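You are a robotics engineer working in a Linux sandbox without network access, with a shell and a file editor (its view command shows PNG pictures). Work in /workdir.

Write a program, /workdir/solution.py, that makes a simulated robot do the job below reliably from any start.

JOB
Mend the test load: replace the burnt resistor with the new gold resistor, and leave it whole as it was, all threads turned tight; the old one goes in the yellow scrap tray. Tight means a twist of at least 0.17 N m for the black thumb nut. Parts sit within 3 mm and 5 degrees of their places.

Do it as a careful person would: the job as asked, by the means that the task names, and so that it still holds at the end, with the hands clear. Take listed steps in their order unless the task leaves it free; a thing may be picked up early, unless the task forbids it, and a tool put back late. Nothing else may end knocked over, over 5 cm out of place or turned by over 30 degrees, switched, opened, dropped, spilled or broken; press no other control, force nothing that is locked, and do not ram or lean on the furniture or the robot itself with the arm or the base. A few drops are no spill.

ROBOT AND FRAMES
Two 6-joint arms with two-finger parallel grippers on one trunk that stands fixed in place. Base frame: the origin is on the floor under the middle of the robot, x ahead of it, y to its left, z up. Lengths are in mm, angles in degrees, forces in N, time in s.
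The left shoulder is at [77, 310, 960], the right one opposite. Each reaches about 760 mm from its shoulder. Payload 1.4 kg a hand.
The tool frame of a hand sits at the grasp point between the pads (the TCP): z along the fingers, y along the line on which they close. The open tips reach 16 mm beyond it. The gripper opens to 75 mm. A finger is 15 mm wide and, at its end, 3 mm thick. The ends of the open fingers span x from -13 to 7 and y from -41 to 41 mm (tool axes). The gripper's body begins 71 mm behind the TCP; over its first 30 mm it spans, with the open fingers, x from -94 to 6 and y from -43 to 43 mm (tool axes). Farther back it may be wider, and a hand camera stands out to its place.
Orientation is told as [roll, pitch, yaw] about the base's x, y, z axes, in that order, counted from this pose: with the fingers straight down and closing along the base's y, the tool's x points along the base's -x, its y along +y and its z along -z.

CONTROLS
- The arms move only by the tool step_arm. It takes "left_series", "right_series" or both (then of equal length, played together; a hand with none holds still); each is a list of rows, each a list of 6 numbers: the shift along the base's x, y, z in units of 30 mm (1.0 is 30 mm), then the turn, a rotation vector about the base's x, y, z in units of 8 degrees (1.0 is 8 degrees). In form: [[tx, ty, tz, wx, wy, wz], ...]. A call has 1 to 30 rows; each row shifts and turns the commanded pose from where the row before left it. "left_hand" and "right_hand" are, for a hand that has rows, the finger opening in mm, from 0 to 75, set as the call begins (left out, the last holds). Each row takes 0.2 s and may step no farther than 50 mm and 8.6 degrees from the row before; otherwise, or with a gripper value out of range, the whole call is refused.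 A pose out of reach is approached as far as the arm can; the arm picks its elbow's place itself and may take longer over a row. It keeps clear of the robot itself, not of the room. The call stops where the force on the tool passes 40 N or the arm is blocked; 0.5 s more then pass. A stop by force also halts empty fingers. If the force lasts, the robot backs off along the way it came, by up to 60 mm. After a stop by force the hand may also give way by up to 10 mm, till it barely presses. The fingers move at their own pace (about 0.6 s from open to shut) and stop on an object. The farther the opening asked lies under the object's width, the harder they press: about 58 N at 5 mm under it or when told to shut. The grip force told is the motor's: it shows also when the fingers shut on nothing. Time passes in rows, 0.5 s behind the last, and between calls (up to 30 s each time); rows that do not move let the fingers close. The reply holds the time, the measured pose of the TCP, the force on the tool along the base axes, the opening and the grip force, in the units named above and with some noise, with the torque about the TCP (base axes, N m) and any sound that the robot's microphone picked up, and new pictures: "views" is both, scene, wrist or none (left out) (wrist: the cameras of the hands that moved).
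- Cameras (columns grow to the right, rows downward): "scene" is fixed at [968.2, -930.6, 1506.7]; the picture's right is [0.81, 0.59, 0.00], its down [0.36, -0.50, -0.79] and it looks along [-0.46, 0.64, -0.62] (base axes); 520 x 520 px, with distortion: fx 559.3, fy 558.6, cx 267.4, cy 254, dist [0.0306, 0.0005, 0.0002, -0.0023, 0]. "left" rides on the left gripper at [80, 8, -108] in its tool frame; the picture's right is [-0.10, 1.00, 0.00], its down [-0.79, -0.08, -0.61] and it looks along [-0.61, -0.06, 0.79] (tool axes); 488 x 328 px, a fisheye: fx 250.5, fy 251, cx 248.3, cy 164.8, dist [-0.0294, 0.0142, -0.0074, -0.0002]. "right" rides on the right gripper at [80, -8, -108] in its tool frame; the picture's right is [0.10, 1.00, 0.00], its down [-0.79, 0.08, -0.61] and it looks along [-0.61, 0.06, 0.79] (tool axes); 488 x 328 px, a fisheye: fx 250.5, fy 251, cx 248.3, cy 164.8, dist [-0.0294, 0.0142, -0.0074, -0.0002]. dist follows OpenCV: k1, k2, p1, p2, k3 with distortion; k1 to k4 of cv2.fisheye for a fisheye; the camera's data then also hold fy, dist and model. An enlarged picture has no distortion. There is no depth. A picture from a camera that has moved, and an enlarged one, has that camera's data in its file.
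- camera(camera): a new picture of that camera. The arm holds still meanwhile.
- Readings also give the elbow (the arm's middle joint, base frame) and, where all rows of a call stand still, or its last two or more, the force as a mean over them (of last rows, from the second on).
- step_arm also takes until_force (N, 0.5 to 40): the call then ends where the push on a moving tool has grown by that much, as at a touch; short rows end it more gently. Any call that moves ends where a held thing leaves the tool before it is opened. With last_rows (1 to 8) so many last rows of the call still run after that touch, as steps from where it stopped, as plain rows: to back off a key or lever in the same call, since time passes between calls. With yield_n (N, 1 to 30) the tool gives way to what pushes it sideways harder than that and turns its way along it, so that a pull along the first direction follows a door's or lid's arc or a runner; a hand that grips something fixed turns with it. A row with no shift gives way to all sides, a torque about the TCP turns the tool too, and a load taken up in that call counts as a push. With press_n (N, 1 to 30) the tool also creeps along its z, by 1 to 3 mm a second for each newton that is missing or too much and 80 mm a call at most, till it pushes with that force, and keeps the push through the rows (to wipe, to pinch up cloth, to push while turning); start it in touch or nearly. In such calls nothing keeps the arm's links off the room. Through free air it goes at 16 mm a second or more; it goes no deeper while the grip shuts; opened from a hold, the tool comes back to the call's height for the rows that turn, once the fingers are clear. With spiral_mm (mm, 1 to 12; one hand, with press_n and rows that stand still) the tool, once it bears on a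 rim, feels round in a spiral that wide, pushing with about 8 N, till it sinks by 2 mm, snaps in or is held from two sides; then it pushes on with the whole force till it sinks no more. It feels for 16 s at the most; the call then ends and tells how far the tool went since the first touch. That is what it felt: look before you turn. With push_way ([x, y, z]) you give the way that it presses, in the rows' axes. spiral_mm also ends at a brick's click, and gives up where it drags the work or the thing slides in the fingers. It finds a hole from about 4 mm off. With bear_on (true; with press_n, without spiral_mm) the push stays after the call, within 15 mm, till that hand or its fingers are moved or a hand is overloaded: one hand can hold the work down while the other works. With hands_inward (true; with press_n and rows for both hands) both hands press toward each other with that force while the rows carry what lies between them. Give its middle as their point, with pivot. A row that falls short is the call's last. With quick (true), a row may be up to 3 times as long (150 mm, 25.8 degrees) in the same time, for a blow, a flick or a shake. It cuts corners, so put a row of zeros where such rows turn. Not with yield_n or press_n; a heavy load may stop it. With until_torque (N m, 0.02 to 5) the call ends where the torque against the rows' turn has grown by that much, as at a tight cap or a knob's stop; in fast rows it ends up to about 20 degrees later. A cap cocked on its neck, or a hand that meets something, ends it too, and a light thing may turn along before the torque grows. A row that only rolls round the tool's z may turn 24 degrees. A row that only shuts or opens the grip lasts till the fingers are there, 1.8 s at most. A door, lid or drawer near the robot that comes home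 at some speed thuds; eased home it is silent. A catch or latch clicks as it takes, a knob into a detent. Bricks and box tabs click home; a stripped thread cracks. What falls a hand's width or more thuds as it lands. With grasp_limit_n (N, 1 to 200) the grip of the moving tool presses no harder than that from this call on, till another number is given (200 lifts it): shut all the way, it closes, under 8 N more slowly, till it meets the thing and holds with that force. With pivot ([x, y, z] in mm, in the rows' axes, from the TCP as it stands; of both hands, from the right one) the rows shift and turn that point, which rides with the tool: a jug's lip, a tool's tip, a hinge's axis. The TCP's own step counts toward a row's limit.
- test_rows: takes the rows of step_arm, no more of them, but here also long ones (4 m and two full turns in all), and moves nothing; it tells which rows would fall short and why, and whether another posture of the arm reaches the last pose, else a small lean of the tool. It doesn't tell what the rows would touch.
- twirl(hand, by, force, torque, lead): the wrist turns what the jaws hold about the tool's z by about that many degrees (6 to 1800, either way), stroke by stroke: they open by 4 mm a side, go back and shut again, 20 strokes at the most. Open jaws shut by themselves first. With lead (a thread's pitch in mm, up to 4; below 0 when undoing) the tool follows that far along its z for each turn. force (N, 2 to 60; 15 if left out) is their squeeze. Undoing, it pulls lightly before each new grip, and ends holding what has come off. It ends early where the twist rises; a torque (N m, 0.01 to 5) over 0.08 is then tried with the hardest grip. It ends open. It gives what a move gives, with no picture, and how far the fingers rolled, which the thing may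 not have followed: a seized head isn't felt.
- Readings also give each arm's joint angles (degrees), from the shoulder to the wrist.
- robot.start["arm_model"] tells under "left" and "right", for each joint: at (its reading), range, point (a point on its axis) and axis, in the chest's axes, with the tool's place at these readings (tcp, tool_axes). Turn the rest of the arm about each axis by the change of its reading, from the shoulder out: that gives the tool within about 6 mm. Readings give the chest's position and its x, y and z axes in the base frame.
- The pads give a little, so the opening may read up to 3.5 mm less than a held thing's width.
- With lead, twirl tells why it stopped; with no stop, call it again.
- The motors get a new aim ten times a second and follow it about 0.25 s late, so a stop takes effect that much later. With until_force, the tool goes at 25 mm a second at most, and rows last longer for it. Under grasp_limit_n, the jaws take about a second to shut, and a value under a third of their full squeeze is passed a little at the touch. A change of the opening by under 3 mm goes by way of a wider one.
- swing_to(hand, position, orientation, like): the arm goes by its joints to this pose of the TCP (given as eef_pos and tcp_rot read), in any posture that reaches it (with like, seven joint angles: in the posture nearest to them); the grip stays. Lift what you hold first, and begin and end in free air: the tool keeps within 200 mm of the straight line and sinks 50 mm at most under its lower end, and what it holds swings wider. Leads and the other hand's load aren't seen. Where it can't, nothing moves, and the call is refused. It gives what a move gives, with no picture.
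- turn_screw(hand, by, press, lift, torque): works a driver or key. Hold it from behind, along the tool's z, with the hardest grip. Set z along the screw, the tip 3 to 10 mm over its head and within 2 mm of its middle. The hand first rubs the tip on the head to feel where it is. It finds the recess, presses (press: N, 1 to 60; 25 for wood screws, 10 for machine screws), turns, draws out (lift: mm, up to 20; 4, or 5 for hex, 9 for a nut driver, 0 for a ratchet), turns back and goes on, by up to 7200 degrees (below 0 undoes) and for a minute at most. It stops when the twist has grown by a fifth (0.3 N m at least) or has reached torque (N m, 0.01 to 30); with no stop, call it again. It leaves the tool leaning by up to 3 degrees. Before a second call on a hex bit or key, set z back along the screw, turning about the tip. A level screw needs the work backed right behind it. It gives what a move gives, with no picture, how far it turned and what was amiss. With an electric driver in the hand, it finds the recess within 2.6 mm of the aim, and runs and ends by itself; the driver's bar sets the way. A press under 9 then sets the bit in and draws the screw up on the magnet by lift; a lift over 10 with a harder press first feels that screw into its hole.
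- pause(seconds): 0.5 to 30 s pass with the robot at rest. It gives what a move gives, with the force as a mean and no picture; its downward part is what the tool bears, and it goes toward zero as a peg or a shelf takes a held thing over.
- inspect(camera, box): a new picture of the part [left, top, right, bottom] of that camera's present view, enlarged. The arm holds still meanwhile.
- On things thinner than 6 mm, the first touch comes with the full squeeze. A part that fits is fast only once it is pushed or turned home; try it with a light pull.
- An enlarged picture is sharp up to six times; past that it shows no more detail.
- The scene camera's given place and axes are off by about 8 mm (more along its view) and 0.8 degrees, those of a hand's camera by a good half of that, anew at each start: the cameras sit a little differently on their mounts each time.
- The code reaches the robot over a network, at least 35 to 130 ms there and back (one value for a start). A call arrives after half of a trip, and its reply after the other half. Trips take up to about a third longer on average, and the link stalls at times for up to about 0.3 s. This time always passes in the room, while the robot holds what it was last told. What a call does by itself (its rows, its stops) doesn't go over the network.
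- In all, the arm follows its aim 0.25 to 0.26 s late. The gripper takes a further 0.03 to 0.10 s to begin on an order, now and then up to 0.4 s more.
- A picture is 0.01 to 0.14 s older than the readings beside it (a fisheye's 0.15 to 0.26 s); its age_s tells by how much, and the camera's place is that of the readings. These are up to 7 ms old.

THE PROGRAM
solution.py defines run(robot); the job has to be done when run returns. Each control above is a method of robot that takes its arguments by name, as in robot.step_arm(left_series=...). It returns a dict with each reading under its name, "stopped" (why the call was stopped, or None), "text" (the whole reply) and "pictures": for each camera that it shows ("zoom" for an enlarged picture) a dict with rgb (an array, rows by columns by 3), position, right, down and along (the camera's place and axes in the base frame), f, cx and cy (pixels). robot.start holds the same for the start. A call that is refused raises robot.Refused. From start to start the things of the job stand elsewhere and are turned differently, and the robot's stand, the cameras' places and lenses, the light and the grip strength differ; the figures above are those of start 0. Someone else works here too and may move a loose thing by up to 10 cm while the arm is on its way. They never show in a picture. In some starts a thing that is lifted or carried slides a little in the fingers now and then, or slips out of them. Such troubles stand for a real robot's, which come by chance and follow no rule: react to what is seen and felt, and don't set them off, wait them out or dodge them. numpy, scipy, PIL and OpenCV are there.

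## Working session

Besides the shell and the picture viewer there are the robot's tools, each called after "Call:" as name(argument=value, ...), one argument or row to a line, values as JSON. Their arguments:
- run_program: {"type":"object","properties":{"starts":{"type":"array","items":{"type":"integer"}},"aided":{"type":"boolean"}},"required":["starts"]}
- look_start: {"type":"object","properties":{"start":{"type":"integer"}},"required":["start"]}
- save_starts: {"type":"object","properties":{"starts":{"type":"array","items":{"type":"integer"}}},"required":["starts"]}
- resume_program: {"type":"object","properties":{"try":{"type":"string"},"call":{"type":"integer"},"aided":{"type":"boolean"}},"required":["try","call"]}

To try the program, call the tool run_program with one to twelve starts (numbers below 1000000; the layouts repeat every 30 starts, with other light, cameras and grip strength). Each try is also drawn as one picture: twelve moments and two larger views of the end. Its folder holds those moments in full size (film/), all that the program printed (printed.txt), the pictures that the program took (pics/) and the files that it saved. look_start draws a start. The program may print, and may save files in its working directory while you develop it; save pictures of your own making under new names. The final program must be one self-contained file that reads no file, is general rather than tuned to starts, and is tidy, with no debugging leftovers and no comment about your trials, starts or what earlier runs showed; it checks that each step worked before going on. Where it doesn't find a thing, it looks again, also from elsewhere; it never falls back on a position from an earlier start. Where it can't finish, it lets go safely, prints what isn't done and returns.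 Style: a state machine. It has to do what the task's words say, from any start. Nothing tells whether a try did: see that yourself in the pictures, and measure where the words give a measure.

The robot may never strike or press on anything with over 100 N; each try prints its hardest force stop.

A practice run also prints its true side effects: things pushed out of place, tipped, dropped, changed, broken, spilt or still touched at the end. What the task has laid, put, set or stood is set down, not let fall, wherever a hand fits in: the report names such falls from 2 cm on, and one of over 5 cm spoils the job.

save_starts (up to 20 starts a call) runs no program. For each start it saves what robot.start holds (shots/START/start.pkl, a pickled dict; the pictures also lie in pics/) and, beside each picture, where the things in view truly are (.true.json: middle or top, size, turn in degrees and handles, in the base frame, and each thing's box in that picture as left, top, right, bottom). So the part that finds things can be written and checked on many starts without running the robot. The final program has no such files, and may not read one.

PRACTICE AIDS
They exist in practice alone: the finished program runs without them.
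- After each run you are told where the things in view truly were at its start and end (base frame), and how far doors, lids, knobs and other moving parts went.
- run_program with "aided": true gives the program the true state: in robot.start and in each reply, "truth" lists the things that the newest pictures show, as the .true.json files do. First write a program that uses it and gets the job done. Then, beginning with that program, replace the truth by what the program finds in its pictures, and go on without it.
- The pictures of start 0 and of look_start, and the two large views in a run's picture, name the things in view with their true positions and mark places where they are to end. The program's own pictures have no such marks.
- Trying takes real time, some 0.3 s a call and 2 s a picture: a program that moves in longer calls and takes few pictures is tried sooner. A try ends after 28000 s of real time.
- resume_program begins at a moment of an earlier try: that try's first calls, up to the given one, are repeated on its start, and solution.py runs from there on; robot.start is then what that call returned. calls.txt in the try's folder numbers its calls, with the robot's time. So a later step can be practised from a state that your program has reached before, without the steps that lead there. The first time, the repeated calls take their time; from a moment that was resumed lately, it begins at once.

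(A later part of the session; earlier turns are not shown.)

View /workdir/tmp/b.jpg

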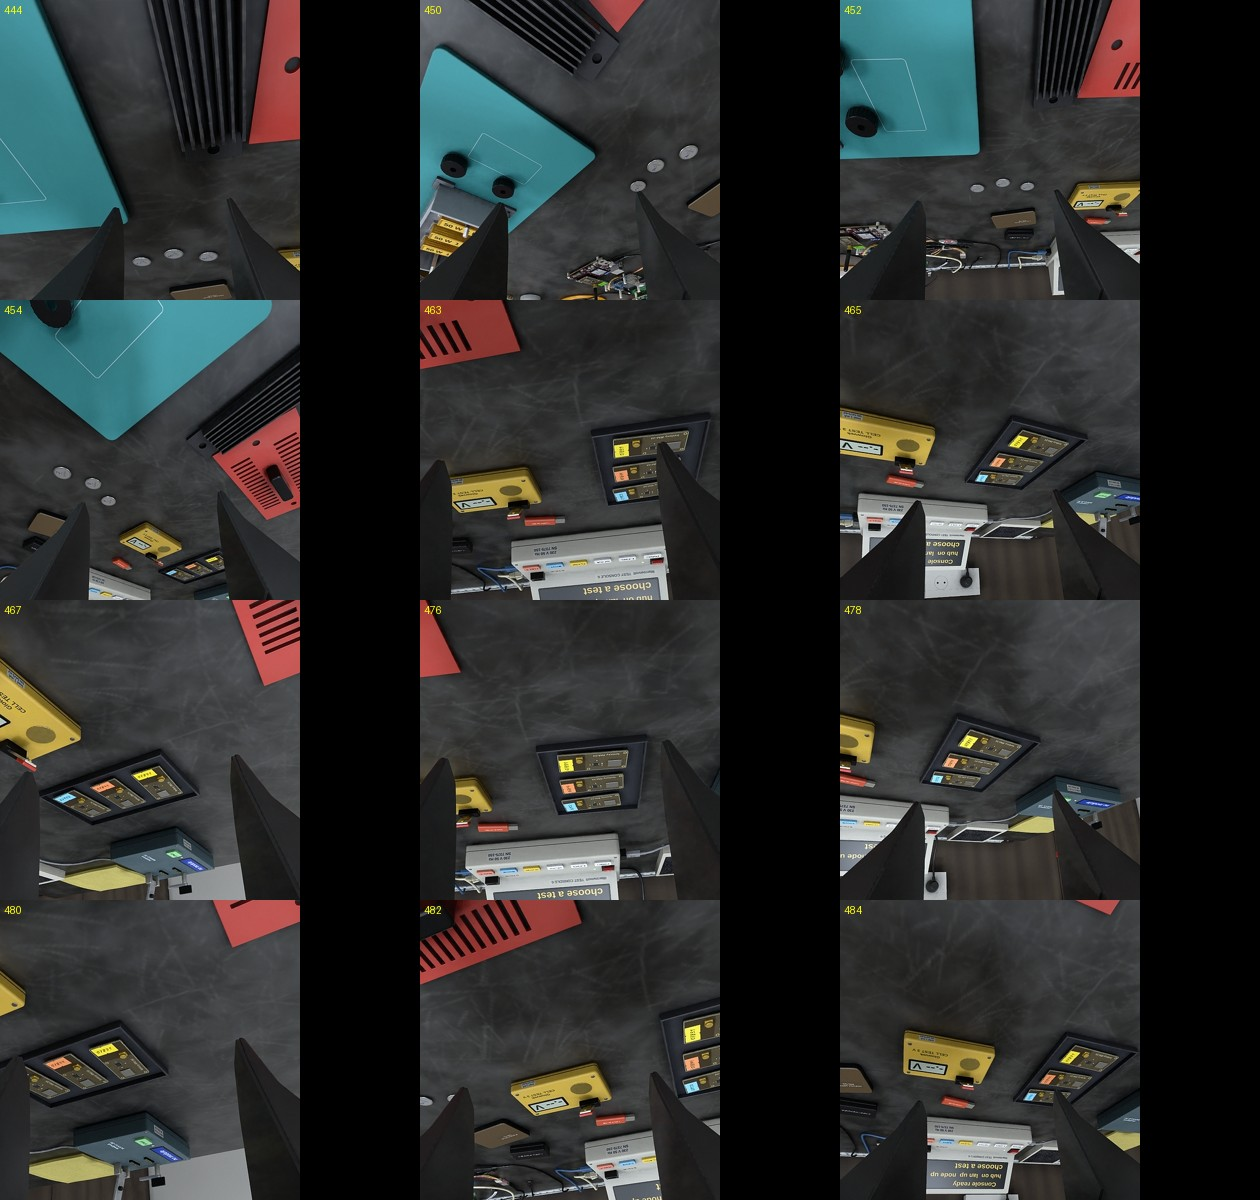

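View /workdir/tmp/a.jpg

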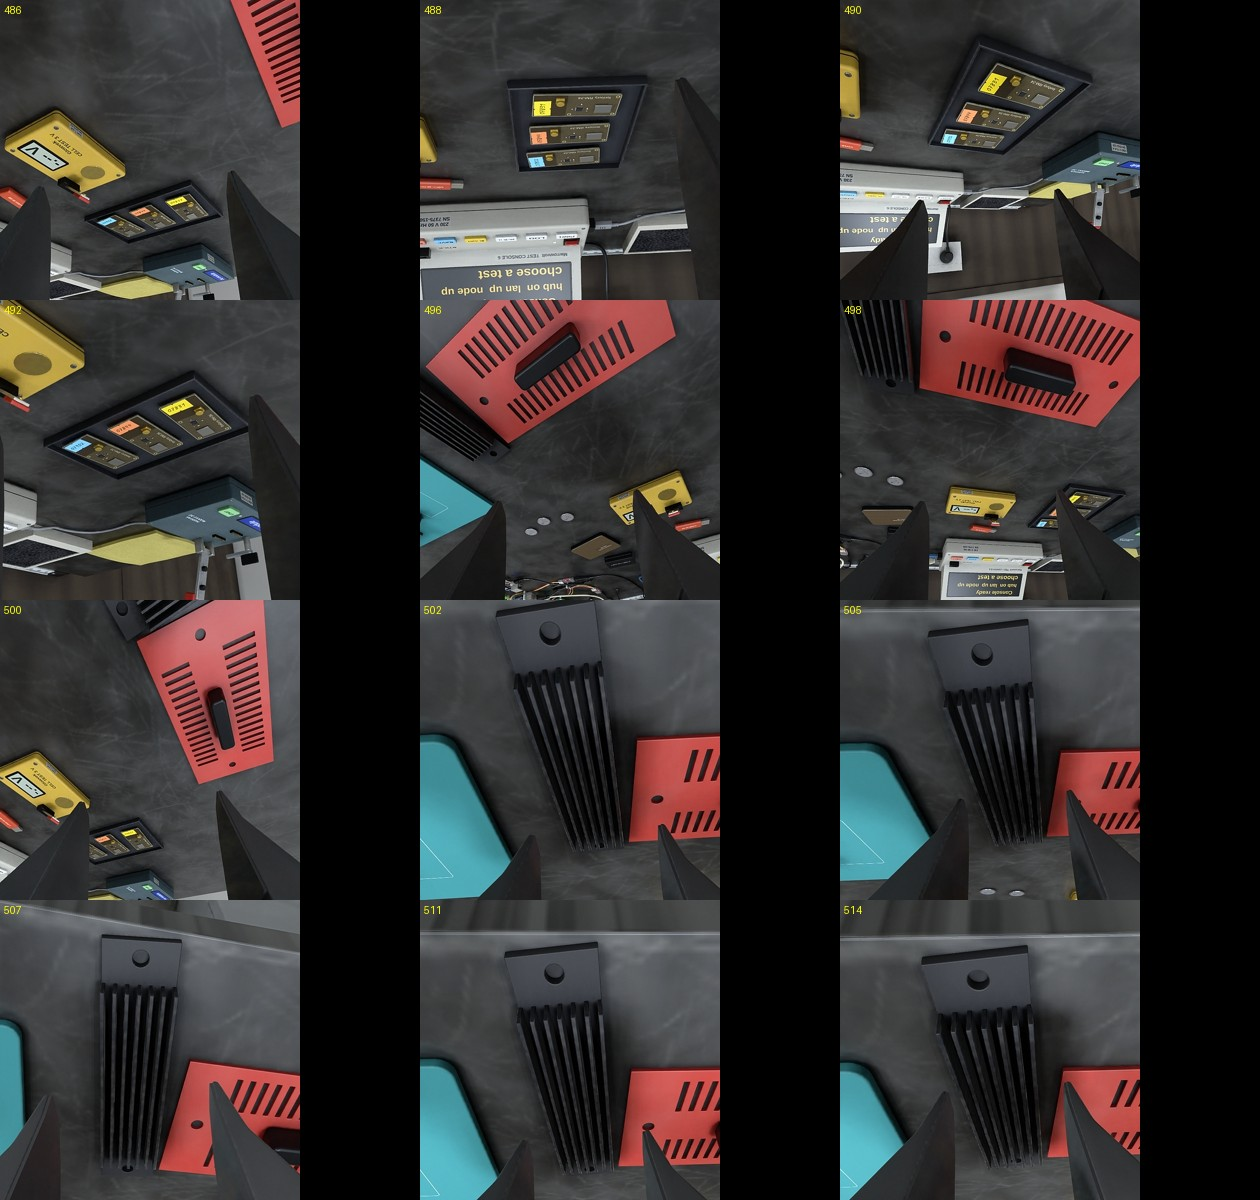

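```bash
cd /workdir && cat src/d_view.py; sed -n 1,200p src/c_parts.py | grep -n "SINK\|BURNT\|NUT" 
```

```text
# ------------------------------------------------------------------ pictures

Fit = namedtuple("Fit", "pose support count information")


def camera_pose(picture):
    left, _, right = np.linalg.svd(np.array([picture["right"], picture["down"], picture["along"]], float).T)
    return pose(picture["position"], left @ right)


def sample(image, pixels, method=cv2.INTER_CUBIC):
    """The colours at an array of pixel positions."""
    grid = np.asarray(pixels, np.float32).reshape(len(pixels), -1, 2)
    return cv2.remap(image, grid, None, method, borderMode=cv2.BORDER_REPLICATE).reshape(*np.shape(pixels)[:-1], 4)


class View:
    """A picture of the hand camera, with the poses of camera and tool in the work frame."""

    def __init__(self, picture, width):
        self.image = np.dstack([picture["rgb"], np.min(picture["rgb"], 2)]).astype(np.float32)
        self.focal = np.array([picture["f"], picture.get("fy", picture["f"])], float)
        self.centre = np.array([picture["cx"], picture["cy"]], float)
        self.fisheye = np.asarray(picture["dist"], float) if picture.get("model") == "fisheye" else None
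        self.reading, self.hand = camera_pose(picture), Shape([GRIPPER_BODY, *finger_solids(width)])
        self.joints = self.camera = self.tool = None

    @property
    def eye(self):
        return self.camera[:3, 3]

    def bent(self, angle):
        return np.polyval(np.r_[self.fisheye[::-1], 1], angle * angle)

    def project(self, points):
        local = (np.atleast_2d(points) - self.eye) @ self.camera[:3, :3]
        if self.fisheye is None:
            return local[:, :2] / np.maximum(local[:, 2:], 1e-3) * self.focal + self.centre
        radius = np.hypot(local[:, 0], local[:, 1]) + 1e-9
        angle = np.minimum(np.arctan2(radius, local[:, 2]), 1.45)
        return local[:, :2] * (angle * self.bent(angle) / radius)[:, None] * self.focal + self.centre

    def on_plane(self, pixels, z):
        """Where the rays through these pixels meet the level z."""
        plane = (np.atleast_2d(pixels) - self.centre) / self.focal
        if self.fisheye is not None:
            angle = radius = np.hypot(*plane.T) + 1e-9
            for _ in range(6):
                angle = radius / self.bent(angle)
            plane = plane * (np.tan(np.minimum(angle, 1.5)) / radius)[:, None]
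        rays = np.c_[plane, np.ones(len(plane))] @ self.camera[:3, :3].T
        return self.eye + rays * ((z - self.eye[2]) / np.minimum(rays[:, 2], -1e-3))[:, None]

    def sees(self, points, others=()):
        """Tells for each point whether it is in the picture and hidden by neither the hand nor the others."""
        pixels = self.project(points)
        seen = (pixels > 3).all(1) & (pixels < np.array(self.image.shape[1::-1]) - 4).all(1)
        if self.fisheye is not None:
            seen &= np.hypot(*((pixels - self.centre) / self.focal).T) < 1.0
        toward = self.eye - points
        clear = points + 3 * toward / np.linalg.norm(toward, axis=1)[:, None]
        for shape, place, ends in [(self.hand, self.tool, points)] + [(*other, clear) for other in others]:
            back = inverse(place)
            seen[seen] = ~shape.hides(apply(back, self.eye), apply(back, ends[seen]), 1.0)
        return seen

    def colours(self, points):
        """The colours at an array of points."""
        return sample(self.image, self.project(points.reshape(-1, 3)).reshape(*points.shape[:-1], 2))

    def scale(self, point):
        """Pixels to the mm at this point."""
        return self.focal[0] / length(point - self.eye)

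    def visible_edges(self, shape, place, others, with_marks=True):
        rows = shape.edges(apply(inverse(place), self.eye), with_marks)
        return rows[self.sees(apply(place, rows[:, :3]), others)]

    def expected(self, rows, place):
        """Where the edge samples fall in the picture, and their outward normals there."""
        points = apply(place, rows[:, :3])
        pixels = self.project(points)
        way = self.project(points + .2 * rows[:, 3:6] @ place[:3, :3].T) - pixels
        out = self.project(points + .2 * rows[:, 6:9] @ place[:3, :3].T) - pixels
        normals = np.c_[-way[:, 1], way[:, 0]] / (np.hypot(*way.T)[:, None] + 1e-12)
        return pixels, normals * np.where((normals * out).sum(1) < 0, -1, 1)[:, None]

    def edges_near(self, pixels, normals, tints, reach):
        """Finds along each normal the place where the tint drops most."""
        span = max(2, round(reach / 5), round(self.focal[0] / 500))
        offsets = np.arange(-2 * round(reach) - span - 1, 2 * round(reach) + span + 2) / 2
        lines = pixels[:, None] + offsets[:, None] * normals[:, None]
        aside = np.c_[-normals[:, 1], normals[:, 0]][:, None] * span / 2
        profile = (sum(sample(self.image, lines + k * aside) for k in (-1, 0, 1)) * tints[:, None]).sum(2) / 3
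        drops, offsets = profile[:, :-2 * span] - profile[:, 2 * span:], offsets[span:-span]
        peaks = (drops[:, 1:-1] >= drops[:, :-2]) & (drops[:, 1:-1] >= drops[:, 2:])
        best = 1 + np.argmax(drops[:, 1:-1] * peaks * np.exp(-.5 * (offsets[1:-1] / reach) ** 2), 1)
        before, at, after = (drops[np.arange(len(best)), best + k] for k in (-1, 0, 1))
        fine = np.clip(.25 * (before - after) / np.minimum(before - 2 * at + after, -1e-6), -.5, .5)
        return pixels + (offsets[best] + fine)[:, None] * normals, (at > 3) & (at >= before) & (at >= after)

    def likely_places(self, rows, guess, search, turn):
        """The few poses, shifted by up to search and turned by up to turn, whose edges match the picture best."""
        middle = apply(guess, rows[:, :3].mean(0))
        stride = max(1.0, search * self.scale(middle) / 16)
        smooth = cv2.GaussianBlur(self.image, (0, 0), stride)
        steps = np.arange(-search * self.scale(middle), search * self.scale(middle) + .1, stride)
        shifts = np.stack(np.meshgrid(steps, steps), -1)
        to_space = np.linalg.pinv((self.project(middle + np.eye(3)) - self.project(middle)).T)
        turns = round(turn * np.ptp(rows[:, :2], axis=0).max() / 300)
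        peaks = []
        for depth, yaw in product((-.6, 0, .6), np.linspace(-turn, turn, 2 * turns + 1) if turns else [0]):
            place = pose(depth * search * unit(middle - self.eye)) @ about(middle, yaw * UP) @ guess
            pixels, normals = self.expected(rows, place)
            spots = pixels[:, None, None] + shifts
            inner, outer = (sample(smooth, spots + k * stride * normals[:, None, None], cv2.INTER_LINEAR) for k in (-1, 1))
            score = np.tanh(np.einsum("nijc,nc->nij", inner - outer, rows[:, 9:]) / 15).mean(0)
            score *= 1 - .1 * (shifts ** 2).sum(2) / steps[0] ** 2
            peaks += [(score[i, j], pose(to_space @ shifts[i, j]) @ place)
                      for i, j in np.argwhere(score >= cv2.dilate(score, np.ones((5, 5))))]
        return [place for _, place in sorted(peaks, key=lambda peak: -peak[0])[:4]]

    def refine(self, shape, place, guess, spread, others, reach):
        """Draws a shape's edges onto those in the picture that lie within reach."""
        prior, scale = np.diag(1 / np.square(spread)), self.scale(apply(place, shape.corners.mean(0)))
        finest = max(1.5, .5 * scale)
        for window in [*np.geomspace(max(reach * scale, finest), finest, 4 if reach < 3 else 8), finest]:
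            rows = self.visible_edges(shape, place, others, window <= max(2.5 * scale, finest + .01))
            if len(rows) < 8:
                return Fit(guess, 0.0, 0, np.zeros((6, 6)))
            pixels, normals = self.expected(rows, place)
            found, good = self.edges_near(pixels, normals, rows[:, 9:], window)
            for _ in range(3):
                points = apply(place, rows[:, :3])
                errors = ((self.project(points) - found) * normals).sum(1)
                rates = np.stack([((self.project(points + .01 * axis) - found) * normals).sum(1) - errors
                                  for axis in np.eye(3)], 1) / .01
                slopes = np.c_[rates, np.radians(np.cross(points - place[:3, 3], rates))]
                weights = good / (1 + (3 * errors / window) ** 2) ** 2 / (window / 3) ** 2
                information = slopes.T @ (slopes * weights[:, None])
                pull = slopes.T @ (weights * errors) + prior @ difference(guess, place)
                place = moved(place, -np.linalg.solve(information + prior, pull))
        matched = normals[good & (np.abs(errors) < .65 * finest)]
        shares = np.linalg.eigvals(np.linalg.solve(normals.T @ normals + np.eye(2), matched.T @ matched))
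        return Fit(place, float(shares.real.min()), len(matched), information)

    def fit(self, shape, guess, spread, others=(), search=0.0, turn=0.0, reach=1.5):
        """Fits a shape to the picture. spread: how far guess may be off, in its three shifts and three turns.

        The support of the result is the share of its edges that were found, in the direction where it is least.
        """
        rows = self.visible_edges(shape, guess, others)
        starts = [guess]
        if search and len(rows) >= 8:
            starts += self.likely_places(rows[::len(rows) // 150 + 1], guess, search, turn)
        return max((self.refine(shape, start, guess, spread, others, reach) for start in starts),
                   key=lambda fit: fit.support * fit.count / (1 + .02 * length(difference(guess, fit.pose) / spread) ** 2))


def best(fits):
    return max(fits, key=lambda fit: fit.support * fit.count, default=Fit(np.eye(4), 0.0, 0, np.zeros((6, 6))))


2:BOARD_TOP, SOCKET_FLOOR, SOCKET_RIM, SINK_SEAT, COVER_SEAT, NUT_SEAT, STUD_TOP = 8.0, 16.0, 21.2, 36.0, 52.0, 55.0, 63.0
22:    solids += [Prism(rectangle(0, y, 55.8, 17.75), SOCKET_FLOOR, SINK_SEAT, GOLD, 1.5, 1) for y in gold_ys]
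37:NUT = Shape([Prism(circle(0, 0, 7), 0, 3), Prism(circle(0, 0, 12.25, 48), 3, 15, DARK)],
39:SINK = Shape([Prism(rectangle(0, 0, 36, 160), 0, 4, DARK, 3, 1), Prism(rectangle(0, 0, 35.8, 120), 4, 15.8)],
50:BURNT = Shape([Prism(rectangle(0, 0, 56, 18), 0, 20, SOOTY, 1.5, 1)])
```

```bash
cd /workdir && grep -n "def look\b" -A42 src/f_arm.py; grep -n "class Calibration" -A75 src/*.py | cut -d- -f3- | cut -c1-170; ls dev; cat dev/mall.sh; cat dev/mk.sh
```

```text
199:    def look(self):
200-        """The camera's whole picture."""
201-        return self.view(self.listen(self.robot.camera(camera=self.side))["pictures"][self.side])
202-
203-    def look_at(self, points, border=8.0):
204-        """An enlarged picture of what lies within border of these points."""
205-        self.lens.joints = self.joints
206-        lens = self.calibration.place(self.lens)
207-        size = np.array(lens.image.shape[1::-1])
208-        pixels = np.clip(lens.project(points), 0, size)
209-        half = np.minimum(np.maximum(np.ptp(pixels, axis=0) / 2 + border * lens.scale(points.mean(0)), 36), size / 2)
210-        middle = np.clip((pixels.min(0) + pixels.max(0)) / 2, half, size - half)
211-        box = [int(value) for value in np.r_[middle - half, middle + half]]
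212-        return self.view(self.listen(self.robot.inspect(camera=self.side, box=box))["pictures"]["zoom"])
213-
214-
src/e_chain.py:89:class Calibration:
    """Tells where hand and camera truly are, from the joints' readings. It learns from pictures of the case.

    Its numbers are the offsets of the six joints, the shift and turn of the arm's base, the shift
    of the hand on the wrist and the turn of the camera on the hand. The anchor takes up the rest,
    so that the latest sighting is met exactly.
    """

    def __init__(self, start, side):
        self.chain = Chain(start, side)
        self.nominal_mount = inverse(self.chain.tool) @ camera_pose(start["pictures"][side])
        self.origin, self.anchor, self.camera_shift = np.eye(4), np.eye(4), np.zeros(3)
        self.spread = np.repeat([3.0, 25.0, 2.5, 2.5, 0.5], [6, 3, 3, 3, 3])
        self.numbers = np.zeros(18)
        self.sightings = []

    def base(self, numbers):
        return self.origin @ pose(numbers[6:9]) @ about(self.chain.points[0], numbers[9:12])

    def mount(self, numbers):
        return about(GRIP_POINT, numbers[15:]) @ pose(self.camera_shift) @ self.nominal_mount

    def tool(self, joints):
        numbers = self.numbers
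        return self.anchor @ self.base(numbers) @ self.chain.place(joints + numbers[:6]) @ pose(numbers[12:15])

    def joints_for(self, tool, near=None):
        numbers = self.numbers
        target = inverse(self.anchor @ self.base(numbers)) @ tool @ pose(-numbers[12:15])
        joints = self.chain.solve(target, None if near is None else near + numbers[:6])
        return None if joints is None else joints - numbers[:6]

    def place(self, view):
        view.tool = self.tool(view.joints)
        view.camera = view.tool @ self.mount(self.numbers)
        return view

    def learn(self, view, fit, place):
        """Takes in that the thing of this fit truly has the given pose."""
        noise = np.diag(np.repeat([0.7, 0.2], 3) ** 2) + 4 * inverse(fit.information + 1e-4 * np.eye(6))
        seen = inverse(view.camera) @ fit.pose
        known = [np.abs(sighting[0] - view.joints).max() < 6 for sighting in self.sightings]
        if sum(known) < 2:
            self.sightings.append((view.joints, seen, place, inverse(np.linalg.cholesky(noise))))
            self.update()
        self.anchor = np.eye(4)
        self.anchor = place @ inverse(self.tool(view.joints) @ self.mount(self.numbers) @ seen)
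        self.place(view)

    def errors(self, numbers):
        base, hand = self.base(numbers), pose(numbers[12:15]) @ self.mount(numbers)
        return np.concatenate([weight @ difference(place, base @ self.chain.place(joints + numbers[:6]) @ hand @ seen)
                               for joints, seen, place, weight in self.sightings])

    def update(self):
        """Fits the numbers to all sightings; those that disagree with the rest count less."""
        errors = self.errors(self.numbers)
        slopes = np.stack([self.errors(self.numbers + step) - errors for step in .05 * np.eye(18)], 1) / .05
        step, weights = np.zeros(18), np.ones(len(errors))
        for _ in range(5):
            step = -np.linalg.solve(slopes.T @ (slopes * weights[:, None]) + np.diag(self.spread ** -2),
                                    slopes.T @ (weights * errors) + self.numbers / self.spread ** 2)
            weights = 1 / np.sqrt(1 + ((errors + slopes @ step) / 2) ** 2)
        self.numbers = self.numbers + step


an10.py
an11.py
an12.py
an13.py
an14.py
an15.py
an16.py
an17.py
an18.py
an19.py
an2.py
an20.py
an21.py
an22.py
an23.py
an24.py
an25.py
an26.py
an27.py
an30.py
an31.py
an32.py
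an33.py
an34.py
an35.py
an36.py
an37.py
an38.py
an39.py
an40.py
an41.py
an42.py
an43.py
an44.py
an45.py
an46.py
an47.py
an48.py
an49.py
an6.py
an7.py
an8.py
an9.py
dbg.py
drops.py
e1.py
e2.py
e3.py
e4.py
e5.py
e6.py
ed.py
ev.sh
extra.py
extra_drops.py
lib.py
mall.sh
md.sh
mdrop.py
mk.sh
mock.py
mont.py
o1.py
o2.py
o3.py
o4.py
o5.py
pf.py
plot.py
s1.py
sh.py
sl.sh
st.sh
tw.py
vlib.py
vs.py
xlib.py
#!/bin/sh
cd /workdir; mkdir -p tmp/m; echo "$@" | tr ' ' '\n' | OMP_NUM_THREADS=1 xargs -P2 -I{} sh -c 'timeout 2400 python dev/mock.py {} > tmp/m/{}.txt 2>&1'; for n in "$@"; do tail -n 14 tmp/m/$n.txt | cut -c1-${W:-420}; done
#!/bin/sh
cd /workdir; cat src/[a-z]_*.py dev/dbg.py > solution.py; python -c "import ast;ast.parse(open('solution.py').read())"
```

```bash
cd /workdir && sed -n 1,60p src/c_parts.py; echo ------; cat dev/xlib.py; echo ------; cat dev/vlib.py; echo -----; cat dev/dbg.py; echo ----; cat dev/extra.py; nproc
```

```text
# The parts. Each has its origin in the middle of its underside.
BOARD_TOP, SOCKET_FLOOR, SOCKET_RIM, SINK_SEAT, COVER_SEAT, NUT_SEAT, STUD_TOP = 8.0, 16.0, 21.2, 36.0, 52.0, 55.0, 63.0
STUD_Y, SOCKET_YS, THREAD_PITCH, THREAD_LENGTH, TRAY_FLOOR = 72.0, (-42.0, 0.0, 42.0), 1.0, 6.0, 4.0
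FIN_XS = np.linspace(-17, 17, 7)


def case_shape(gold_ys):
    """The open case, in the work frame, with gold resistors in these sockets."""
    solids = [Prism(rectangle(0, 0, 91.6, 175.6), BOARD_TOP, SOCKET_FLOOR - 1)]
    for side in (-1, 1):
        solids += [Prism(rectangle(0, side * 86.1, 91.8, 3.7), BOARD_TOP, COVER_SEAT),
                   Prism(rectangle(side * 44.05, 0, 3.7, 170), BOARD_TOP, 31.8),
                   Prism(circle(0, side * STUD_Y, 3, 8), BOARD_TOP, STUD_TOP)]
    lines = (((0, 87.95, 52.15), (44, 87.95, 52.15), (0, 1, 0), GREY, 3),
             ((0, 84.25, 52.15), (44, 84.25, 52.15), (0, -1, 0), GREY, 4),
             ((45.9, 85, 52.15), (45.9, 87.2, 52.15), (1, 0, 0), GREY, .7),
             ((45.9, 0, 31.8), (45.9, 82, 31.8), (1, 0, 0), GREY, 4),
             ((42.2, 0, 31.8), (42.2, 82, 31.8), (-1, 0, 0), GREY, 5),
             ((46, 0, 9.65), (46, 66, 9.65), (1, 0, -1), RED, 5),
             ((0, 88, 9.65), (26, 88, 9.65), (0, 1, -1), RED, 4))
    solids += [Prism(rectangle(0, y, 60, 22.6), BOARD_TOP, SOCKET_RIM + .8) for y in SOCKET_YS]
    solids += [Prism(rectangle(0, y, 55.8, 17.75), SOCKET_FLOOR, SINK_SEAT, GOLD, 1.5, 1) for y in gold_ys]
    return Shape(solids, [mirrored(edge(*line)) for line in lines] + [label_mark(y, SOCKET_FLOOR) for y in gold_ys])


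def label_mark(y, z):
    return mark(rectangle(0, y, 50, 14.05), z + 20.5, LIGHT, 2.5, 1)


STAND = Shape([Prism(rectangle(0, -300, 250, 860), 0, 58)])    # the robot's own, round the left arm's foot
BOARD = Shape([Prism(rectangle(-10, 0, 170, 470), 0, BOARD_TOP)])
BRACKETS = Shape([Prism(rectangle(x, y, 24, 24), BOARD_TOP, 20) for x, y in product((-41, 41), (-83, 83))])
STUD = Shape([Prism(circle(0, 0, 3), 0.5, 7, GREY, 1)])
COVER = Shape([Prism(rectangle(0, 0, 92, 176), 0, 3, RED, 2.5, 1), Prism(rectangle(0, 0, 13, 54), 3, 24)],
              [mark(rectangle(x, y, 24, 3.2), 3, (-1, 0, 0, 0), 8, 1) for x in (-26, 26) for y in range(-56, 57, 8)])
COVER_HANDLE = Shape(COVER.solids[1:])
NUT = Shape([Prism(circle(0, 0, 7), 0, 3), Prism(circle(0, 0, 12.25, 48), 3, 15, DARK)],
            [mark(circle(0, 0, 3.35), 15, DARK)])
SINK = Shape([Prism(rectangle(0, 0, 36, 160), 0, 4, DARK, 3, 1), Prism(rectangle(0, 0, 35.8, 120), 4, 15.8)],
             [edge((x + side, -58, 16), (x + side, 58, 16), (side, 0, 0), GREY, 12)
              for x in FIN_XS for side in (-1, 1) if abs(x + side) < 17]
             + [edge((x - .6, side * 60, 16), (x + .6, side * 60, 16), (0, side, 0), GREY, .6)
                for x in FIN_XS for side in (-1, 1)],
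             [edge((-17, side * 80, 4), (17, side * 80, 4), (0, side, 0), GREY, 2) for side in (-1, 1)]
             + [edge((x - .6, side * 60, 4), (x + .6, side * 60, 4), (0, side, 0), DARK, .6)
                for x in FIN_XS for side in (-1, 1)]
             + [mark(circle(0, side * STUD_Y, 4)[::-1], 4, GREY) for side in (-1, 1)])
BLOCK = Shape([Prism(rectangle(0, 0, 56, 19), .5, 19.5, GOLD, 1.5, 1)])
RESISTOR = Shape([Prism(rectangle(0, 0, 55.8, 17.75), 0, 20, GOLD, 1.5, 1)], [label_mark(0, 0)])
BURNT = Shape([Prism(rectangle(0, 0, 56, 18), 0, 20, SOOTY, 1.5, 1)])
TRAY_OUTLINE = Shape([Prism(rectangle(0, 0, 120, 90), 0, 26, GOLD, 3, 7)])
TRAY = Shape([Prism(rectangle(0, side * 42.5, 120, 5), 0, 26) for side in (-1, 1)]
             + [Prism(rectangle(side * 57.5, 0, 5, 90), 0, 26) for side in (-1, 1)])


------
import numpy as np, pickle, time
from scipy.spatial.transform import Rotation as Rot
R0=np.diag([-1.,1,-1])
def rot(v): return Rot.from_rotvec(np.asarray(v,float),degrees=True).as_matrix()
def rvec(R): return Rot.from_matrix(R).as_rotvec(degrees=True)
def rpy(a): return Rot.from_euler('xyz',a,degrees=True).as_matrix()@R0
def tool(yaw,lean): return rot([0,0,yaw])@rot([0,-lean,0])@R0
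LOG=[]
class Arm:
    def __init__(s,robot,side):
        s.robot=robot; s.side=side; s.read(robot.start); s.n=0
    def read(s,r):
        k=s.side; s.r=r
        s.p=np.array(r[k+'_eef_pos']); s.R=rpy(r[k+'_tcp_rot']); s.w=r[k+'_width']; s.f=np.array(r[k+'_wrist_force']); s.m=np.array(r[k+'_moment']); s.q=np.array(r[k+'_joint angles']); s.g=r[k+'_grip_force']
    def call(s,name,**kw):
        r=getattr(s.robot,name)(**kw)
        LOG.append((name,kw,{k:(v if k!='pictures' else {c:{a:b for a,b in p.items() if a!='rgb'} for c,p in v.items()}) for k,v in r.items()}))
        if s.side+'_eef_pos' in r: s.read(r)
        return r
    def rows(s,rows,hand=None,**kw):
        kw[s.side+'_series']=[list(map(float,np.r_[np.array(r[:3])/30,np.array(r[3:])/8])) for r in rows]
        if hand is not None: kw[s.side+'_hand']=hand
        return s.call('step_arm',**kw)
    def rel(s,d,w=(0,0,0),step=30,turn=7,still=0,**kw):
        d=np.array(d,float); w=np.array(w,float)
        n=int(max(1,np.ceil(np.linalg.norm(d)/step),np.ceil(np.linalg.norm(w)/turn)))
        return s.rows([np.r_[d,w]/n]*n+[np.zeros(6)]*still,**kw)
    def go(s,p,R,**kw):
        return s.rel(np.array(p)-s.p,rvec(R@s.R.T),**kw)
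    def show(s,tag=''):
        r=s.r; k=s.side
        print(tag,'t',r.get('clock'),'p',s.p,'rot',r.get(k+'_tcp_rot'),'F',s.f,'M',s.m,'w',s.w,'g',s.g,'q',s.q,'STOP '+str(r['stopped']) if r['stopped'] else '')
    def zoom(s,box): return s.call('inspect',camera=s.side,box=[int(b) for b in box])
    def cam(s): return s.call('camera',camera=s.side)
def save(): pickle.dump(LOG,open('log.pkl','wb'))
------
import numpy as np, cv2, json, pickle, glob
from scipy.spatial.transform import Rotation as Rot
from scipy.optimize import least_squares
def rot(v): return Rot.from_rotvec(np.asarray(v,float),degrees=True).as_matrix()
def rvec(R): return Rot.from_matrix(R).as_rotvec(degrees=True)
def loadpic(f):
    f=f[:-4] if f.endswith('.png') else f
    d=json.load(open(f+'.json')); d['rgb']=cv2.imread(f+'.png')[:,:,::-1].copy(); return d
class Cam:
    def __init__(s,d):
        s.d=d; s.rgb=d['rgb']; s.c=np.array(d['position'],float)
        R=np.array([d['right'],d['down'],d['along']],float).T; u,_,vt=np.linalg.svd(R); s.R=u@vt
        s.f=np.array([d['f'],d.get('fy',d['f'])]); s.pp=np.array([d['cx'],d['cy']]); s.model=d.get('model'); s.k=np.array(d.get('dist',[0]*5),float)
    def proj(s,P):
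        X=(np.atleast_2d(P)-s.c)@s.R
        if s.model=='fisheye':
            r=np.hypot(X[:,0],X[:,1])+1e-9; t=np.arctan2(r,X[:,2]); t2=t*t; k=s.k
            return X[:,:2]*(t*(1+t2*(k[0]+t2*(k[1]+t2*(k[2]+t2*k[3]))))/r)[:,None]*s.f+s.pp
        x=X[:,:2]/np.maximum(X[:,2:],1e-3)
        if s.model=='radial':
            k=s.k; r2=(x*x).sum(1); g=1+r2*(k[0]+r2*(k[1]+r2*k[4]))
            x=x*g[:,None]+np.c_[2*k[2]*x[:,0]*x[:,1]+k[3]*(r2+2*x[:,0]**2),k[2]*(r2+2*x[:,1]**2)+2*k[3]*x[:,0]*x[:,1]]
        return x*s.f+s.pp
    def ray(s,uv):
        x=(np.atleast_2d(uv)-s.pp)/s.f
        if s.model=='fisheye':
            d=np.hypot(x[:,0],x[:,1])+1e-9; t=d.copy(); k=s.k
            for i in range(8): t2=t*t; t=d/(1+t2*(k[0]+t2*(k[1]+t2*(k[2]+t2*k[3]))))
            X=np.c_[x*(np.sin(t)/d)[:,None],np.cos(t)]
        else: X=np.c_[x,np.ones(len(x))]
        X=X@s.R.T; return X/np.linalg.norm(X,axis=1)[:,None]
    def hit(s,uv,z):
        r=s.ray(uv); return s.c+r*((z-s.c[2])/r[:,2])[:,None]
    def ortho(s,o,ex,ey,w,h,res):
        u,v=np.meshgrid(np.arange(-w/2,w/2,res),np.arange(-h/2,h/2,res))
        P=np.array(o)+u.reshape(-1,1)*np.array(ex)+v.reshape(-1,1)*np.array(ey)
        uv=s.proj(P).astype(np.float32).reshape(*u.shape,2)
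        return cv2.remap(s.rgb,uv[...,0],uv[...,1],cv2.INTER_CUBIC)
    def pnp(s,P,uv):
        P=np.array(P,float); c0=s.c.copy(); R0=s.R.copy()
        def f(x):
            s.c=c0+x[:3]; s.R=rot(x[3:])@R0; return (s.proj(P)-uv).ravel()
        r=least_squares(f,np.zeros(6),loss='soft_l1'); f(r.x); return r.x,np.abs(r.fun).max()

RED=np.array([1,-.5,-.5]); LIGHT=np.ones(3)/3; GOLD=np.array([.5,.5,-1])
def seg(a,b,out,w,step=3.,trim=1.):
    a=np.array(a,float); b=np.array(b,float); L=np.linalg.norm(b-a); d=(b-a)/L
    n=max(1,int(round((L-2*trim)/step))); t=trim+(np.arange(n)+.5)/n*(L-2*trim)
    return np.c_[a+t[:,None]*d,np.tile(np.r_[d,out,w],(n,1))]
def cover_outline(eye):
    E=[]
    for s in(-1,1):
        z=-3 if eye[0]*s>46 else 0
        E.append(seg([s*46,-88,z],[s*46,88,z],[s,0,0] if z==0 else [0,0,-1],RED))
        z=-3 if eye[1]*s>88 else 0
        E.append(seg([-46,s*88,z],[46,s*88,z],[0,s,0] if z==0 else [0,0,-1],RED,step=2))
    return np.vstack(E)
def cover_slots(eye,hw=1.6):
    E=[]
    for s in(-1,1):
        for y in range(-56,57,8):
            for t in(-1,1):
                E.append(seg([s*14,y+t*hw,0],[s*38,y+t*hw,0],[0,-t,0],[1,0,0],step=7,trim=2))
                E.append(seg([s*26+t*12,y-hw,0],[s*26+t*12,y+hw,0],[-t,0,0],[1,0,0]))
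    return np.vstack(E)
def measure(cam,E,R,t,reach,minstep=6):
    P=E[:,:3]@R.T+t; uv=cam.proj(P); d=cam.proj(P+.2*E[:,3:6]@R.T)-uv; o=cam.proj(P+.2*E[:,6:9]@R.T)-uv
    n=np.c_[-d[:,1],d[:,0]]; n/=np.linalg.norm(n,axis=1)[:,None]+1e-12; n*=np.sign((n*o).sum(1))[:,None]
    tg=np.c_[-n[:,1],n[:,0]]
    k=np.arange(-reach-1.5,reach+1.6,.5); img=cam.rgb.astype(np.float32); prof=0
    for a in(-1,0,1):
        S=(uv[:,None]+a*tg[:,None]+k[None,:,None]*n[:,None]).astype(np.float32)
        prof=prof+(cv2.remap(img,S[...,0],S[...,1],cv2.INTER_CUBIC,borderMode=cv2.BORDER_REPLICATE)*E[:,None,9:12]).sum(2)/3
    g=prof[:,:-4]-prof[:,4:]; kk=k[2:-2]
    i=np.argmax((g*np.exp(-.5*(kk/reach)**2))[:,1:-1],1)+1; r=np.arange(len(E))
    a,b,c=g[r,i-1],g[r,i],g[r,i+1]; off=kk[i]+.5*np.clip(.5*(a-c)/np.minimum(a-2*b+c,-1e-6),-1,1)
    h,w=img.shape[:2]
    ok=(b>minstep)&(b>=a)&(b>=c)&(uv>3).all(1)&(uv<[w-4,h-4]).all(1)&((P-cam.c)@cam.R[:,2]>10)
    return uv+off[:,None]*n,n,ok,b
def fit(cam,model,R,t,reaches):
    for reach in reaches:
        E=model((cam.c-t)@R); q,n,ok,b=measure(cam,E,R,t,reach)
        E,q,n=E[ok],q[ok],n[ok]; sc=max(reach/3,.4)
        for it in range(5):
            A=E[:,:3]@R.T; r=((cam.proj(A+t)-q)*n).sum(1)
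            G=np.stack([((cam.proj(A+t+.01*e)-q)*n).sum(1)-r for e in np.eye(3)],1)/.01
            J=np.c_[G,np.cross(A,G)*np.pi/180]; w=1/(1+(r/sc)**2)**2
            H=J.T@(J*w[:,None])+np.diag([1e-3]*3+[1e-2]*3); x=-np.linalg.solve(H,J.T@(w*r))
            t=t+x[:3]; R=rot(x[3:])@R
    return R,t,r,q
-----


# ---- dev-only logging
import pickle as _pk, time as _tm, os as _os, sys as _sys, glob as _glob, json as _json
DBG={'views':[],'calls':[],'fits':[]}
_G=globals(); CAP=1500
class _Spy:
    def __init__(s,r): s._r=r; s.n=0
    def __getattr__(s,k):
        a=getattr(s._r,k)
        if not callable(a) or k=='Refused': return a
        def f(**kw):
            if DBG.get('clock',0)>CAP or _os.path.exists('/workdir/tmp/ABORT') or _os.path.exists('ABORT'): raise RuntimeError('aborted')
            r=a(**kw); s.n+=1
            if 'truth' in r: DBG['truth']=r['truth']
            DBG['n']=s.n; DBG['clock']=r.get('clock',DBG.get('clock'))
            DBG['calls'].append((k,kw,{a:b for a,b in r.items() if a not in('pictures','text')}))
            if r.get('stopped'): say('STOP',r['stopped'][:250])
            if r.get('heard'): say('SOUND',r['heard'],'|',[l for l in r['text'].split('\n') if 'heard' in l or 'sound' in l])
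            return r
        return f
_log=open('log.txt','w')
def say(*a):
    np.set_printoptions(precision=2,suppress=True,linewidth=200)
    _print(f"[{DBG.get('n',0)} {DBG.get('clock',0)}]",*[round(float(x),2) if isinstance(x,(float,np.floating)) else x for x in a],file=_log,flush=True)
_print=print
def print(*a): _print(*a); say('PRINT',*a)
_view=Arm.view
def _v(self,picture):
    v=_view(self,picture); v.n=DBG.get('n',0)
    DBG['views'].append(dict(n=v.n,joints=v.joints,width=self.width,camera=v.camera,tool=v.tool,truth=DBG.get('truth')))
    return v
Arm.view=_v
def _name(shape):
    if len(shape.solids)>8: return 'case%d'%len(shape.solids)
    return next((n for n,s in _G.items() if s is shape and n.isupper()),'tips')
_fit=View.fit
def _f(self,shape,guess,spread,others=(),*a,**k):
    r=_fit(self,shape,guess,spread,others,*a,**k); name=_name(shape)
    DBG['fits'].append((getattr(self,'n',0),name,guess,r.pose,r.support,r.count,self.camera.copy(),spread,[(_name(s),p) for s,p in others],a,k))
    say('  fit',name,r.pose[:3,3],rotvec(r.pose),'d',difference(guess,r.pose)[:3],'sup',r.support,r.count)
    return r
View.fit=_f
_drive=Arm.drive
def _p(self,plan,opening=None,**k):
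    _drive(self,plan,opening,**k); f=_sys._getframe(1); who=[]
    while f and len(who)<2:
        if f.f_code.co_name!='play': who.append(f.f_code.co_name)
        f=f.f_back
    say('  ','.'.join(who[::-1]),'at',self.point.round(1),hand_angles(self.tool).round(),'err',difference(self.calibration.tool(self.aim),self.tool).round(1),'F',self.force,'M',self.moment,'w',self.width,self.squeeze)
Arm.drive=_p
def nuts_true(): return [(t['centre'],t.get('yaw'),t.get('tilt')) for t in DBG.get('truth') or [] if 'nut' in t['name']]
_tw=Swing.twist
def _t(self):
    r=_tw(self); say('   twist %.3f'%r,nuts_true()); return r
Swing.twist=_t
def _consts(): return {n:o for n,o in _G.items() if isinstance(o,(type,Shape)) and not n.startswith('_') or n.startswith('is_')}
class _P(_pk.Pickler):
    def persistent_id(s,o):
        if isinstance(o,_Spy): return 'robot'
        if isinstance(o,np.ndarray) and o.ndim==3 and o.shape[2]==4 and o.dtype==np.float32: return 'image'
        return s.ids.get(id(o))
class _U(_pk.Unpickler):
    def persistent_load(s,k): return s.robot if k=='robot' else np.zeros((328,488,4),np.float32) if k=='image' else _G[k]
STATES=[n for n,f in vars(Job).items() if callable(f) and n not in('__init__','run','align','check_hold','hover','comes_free','takes_off','poised','leave_on_thread') and f.__code__.co_argcount==1]
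def _wrap(n):
    f=getattr(Job,n)
    def g(self):
        say('STATE',n,'|',self.agenda[0].words,'tries',self.tries)
        _os.makedirs('ckpt',exist_ok=True)
        with open('ckpt/%04d_%s.pkl'%(DBG.get('n',0),n),'wb') as o:
            p=_P(o); p.ids={id(v):k for k,v in _consts().items()}; p.dump(self)
        if n=='finish': _pk.dump(DBG,open('dbg.pkl','wb')); say('TRUTH',[(t['name'][:9],t['centre'],t.get('yaw'),t.get('tilt')) for t in DBG.get('truth') or [] if 'centre' in t and any(w in t['name'] for w in('nut','resistor','sink','cover','case','kit board','tray'))])
        if _os.path.exists('/workdir/tmp/ABORT') or _os.path.exists('ABORT'): raise RuntimeError('aborted')
        return f(self)
    g.__name__=n; setattr(Job,n,g)
def true_of(part):
    key={'lef':'nut','rig':'nut','cov':'cover','hea':'sink','bur':'burnt','new':'gold','scr':'yellow'}[part.name[:3]]
    T=DBG.get('truth') or []; c=[t['centre'] for t in T if t['name']=='test load case'] or [DBG.get('case',[0,0,0])]; DBG['case']=c[0]
    return [(np.subtract(t['centre'],[c[0][0],c[0][1],800]).tolist(),t['yaw'],t['tilt']) for t in T if key in t['name'] and 'centre' in t and not(t['centre'][2]==826 and key=='gold' and abs(abs(t['centre'][1]-c[0][1])-42)<3)]
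def told(part): return None if part.place is None else (apply(part.place,part.middle).round(1),round(heading(part.place)),round(tilt(part.place)))
_mo=Bench.make_out
def _m(self,part,views,spot,reach):
    _os.makedirs('outs',exist_ok=True); true=true_of(part)
    with open('outs/%04d.pkl'%DBG['n'],'wb') as o:
        p=_P(o); p.ids={id(v):k for k,v in _consts().items()}; p.dump((self,part,views,spot,reach,true))
    r=_mo(self,part,views,spot,reach); say('OUT',part.name,spot,r and told(part),'TRUE',true); return r
Bench.make_out=_m
_see=Bench.see
def _s(self,part,*a):
    try: r=_see(self,part,*a)
    except Setback: say('SEE fails',part.name,told(part),'held' if part.hold is not None else '','TRUE',true_of(part)); raise
    say('SEE',part.name,told(part),'held' if part.hold is not None else '','TRUE',true_of(part)); return r
Bench.see=_s
_cv=Bench.convinces
def _c(self,part,fit): r=_cv(self,part,fit); say('  convinces',part.name,bool(r),fit.support,fit.count); return r
Bench.convinces=_c
_cl=Bench.clues
def _k(self,part,view): r=_cl(self,part,view); say('CLUES',part.name,np.round(r).tolist(),self.balance); return r
Bench.clues=_k
_ap=Job.approach
def _a(self): w=self.way; say('WAY',w.cost,tuple(w.grip),hand_angles(w.place@inverse(w.hold)).round()); return _ap(self)
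Job.approach=_a
START=int(_os.getcwd().split('start')[-1].split('_')[0]) if 'start' in _os.getcwd() else -1
if _os.path.exists('/workdir/dev/extra.py'): exec(open('/workdir/dev/extra.py').read())
for _n in STATES: _wrap(_n)
def run(robot):
    spy=_Spy(robot)
    try:
        if robot.start.get('clock',0)>0:
            path=open('/workdir/dev/resume.txt').read().strip(); u=_U(open(path,'rb')); u.robot=spy; job=u.load()
            n,state=_os.path.basename(path)[:-4].split('_',1); spy.n=DBG['n']=int(n)
            first=[getattr(job,state)]; begin=job.begin
            job.begin=lambda: (delattr(job,'begin'),first[0])[1]
            job.run()
        else: Job(spy).run()
    except Exception:
        import traceback; t=traceback.format_exc(); say(t); print('CRASH',t[-300:])
    finally: _pk.dump(DBG,open('dbg.pkl','wb'))
----
CAP=2600
if START in (129,69,65):
    _js=Bench.judge_seat; _forced=set()
    def _j(self,part,view):
        _js(self,part,view)
        if part.shape is NUT and part.seated and part.rise>4 and part.name not in _forced and self.cover.seated and self.spare.seated:
            _forced.add(part.name); part.seated=False; say('PRINT forced misjudgement',part.name)
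    Bench.judge_seat=_j
2
```

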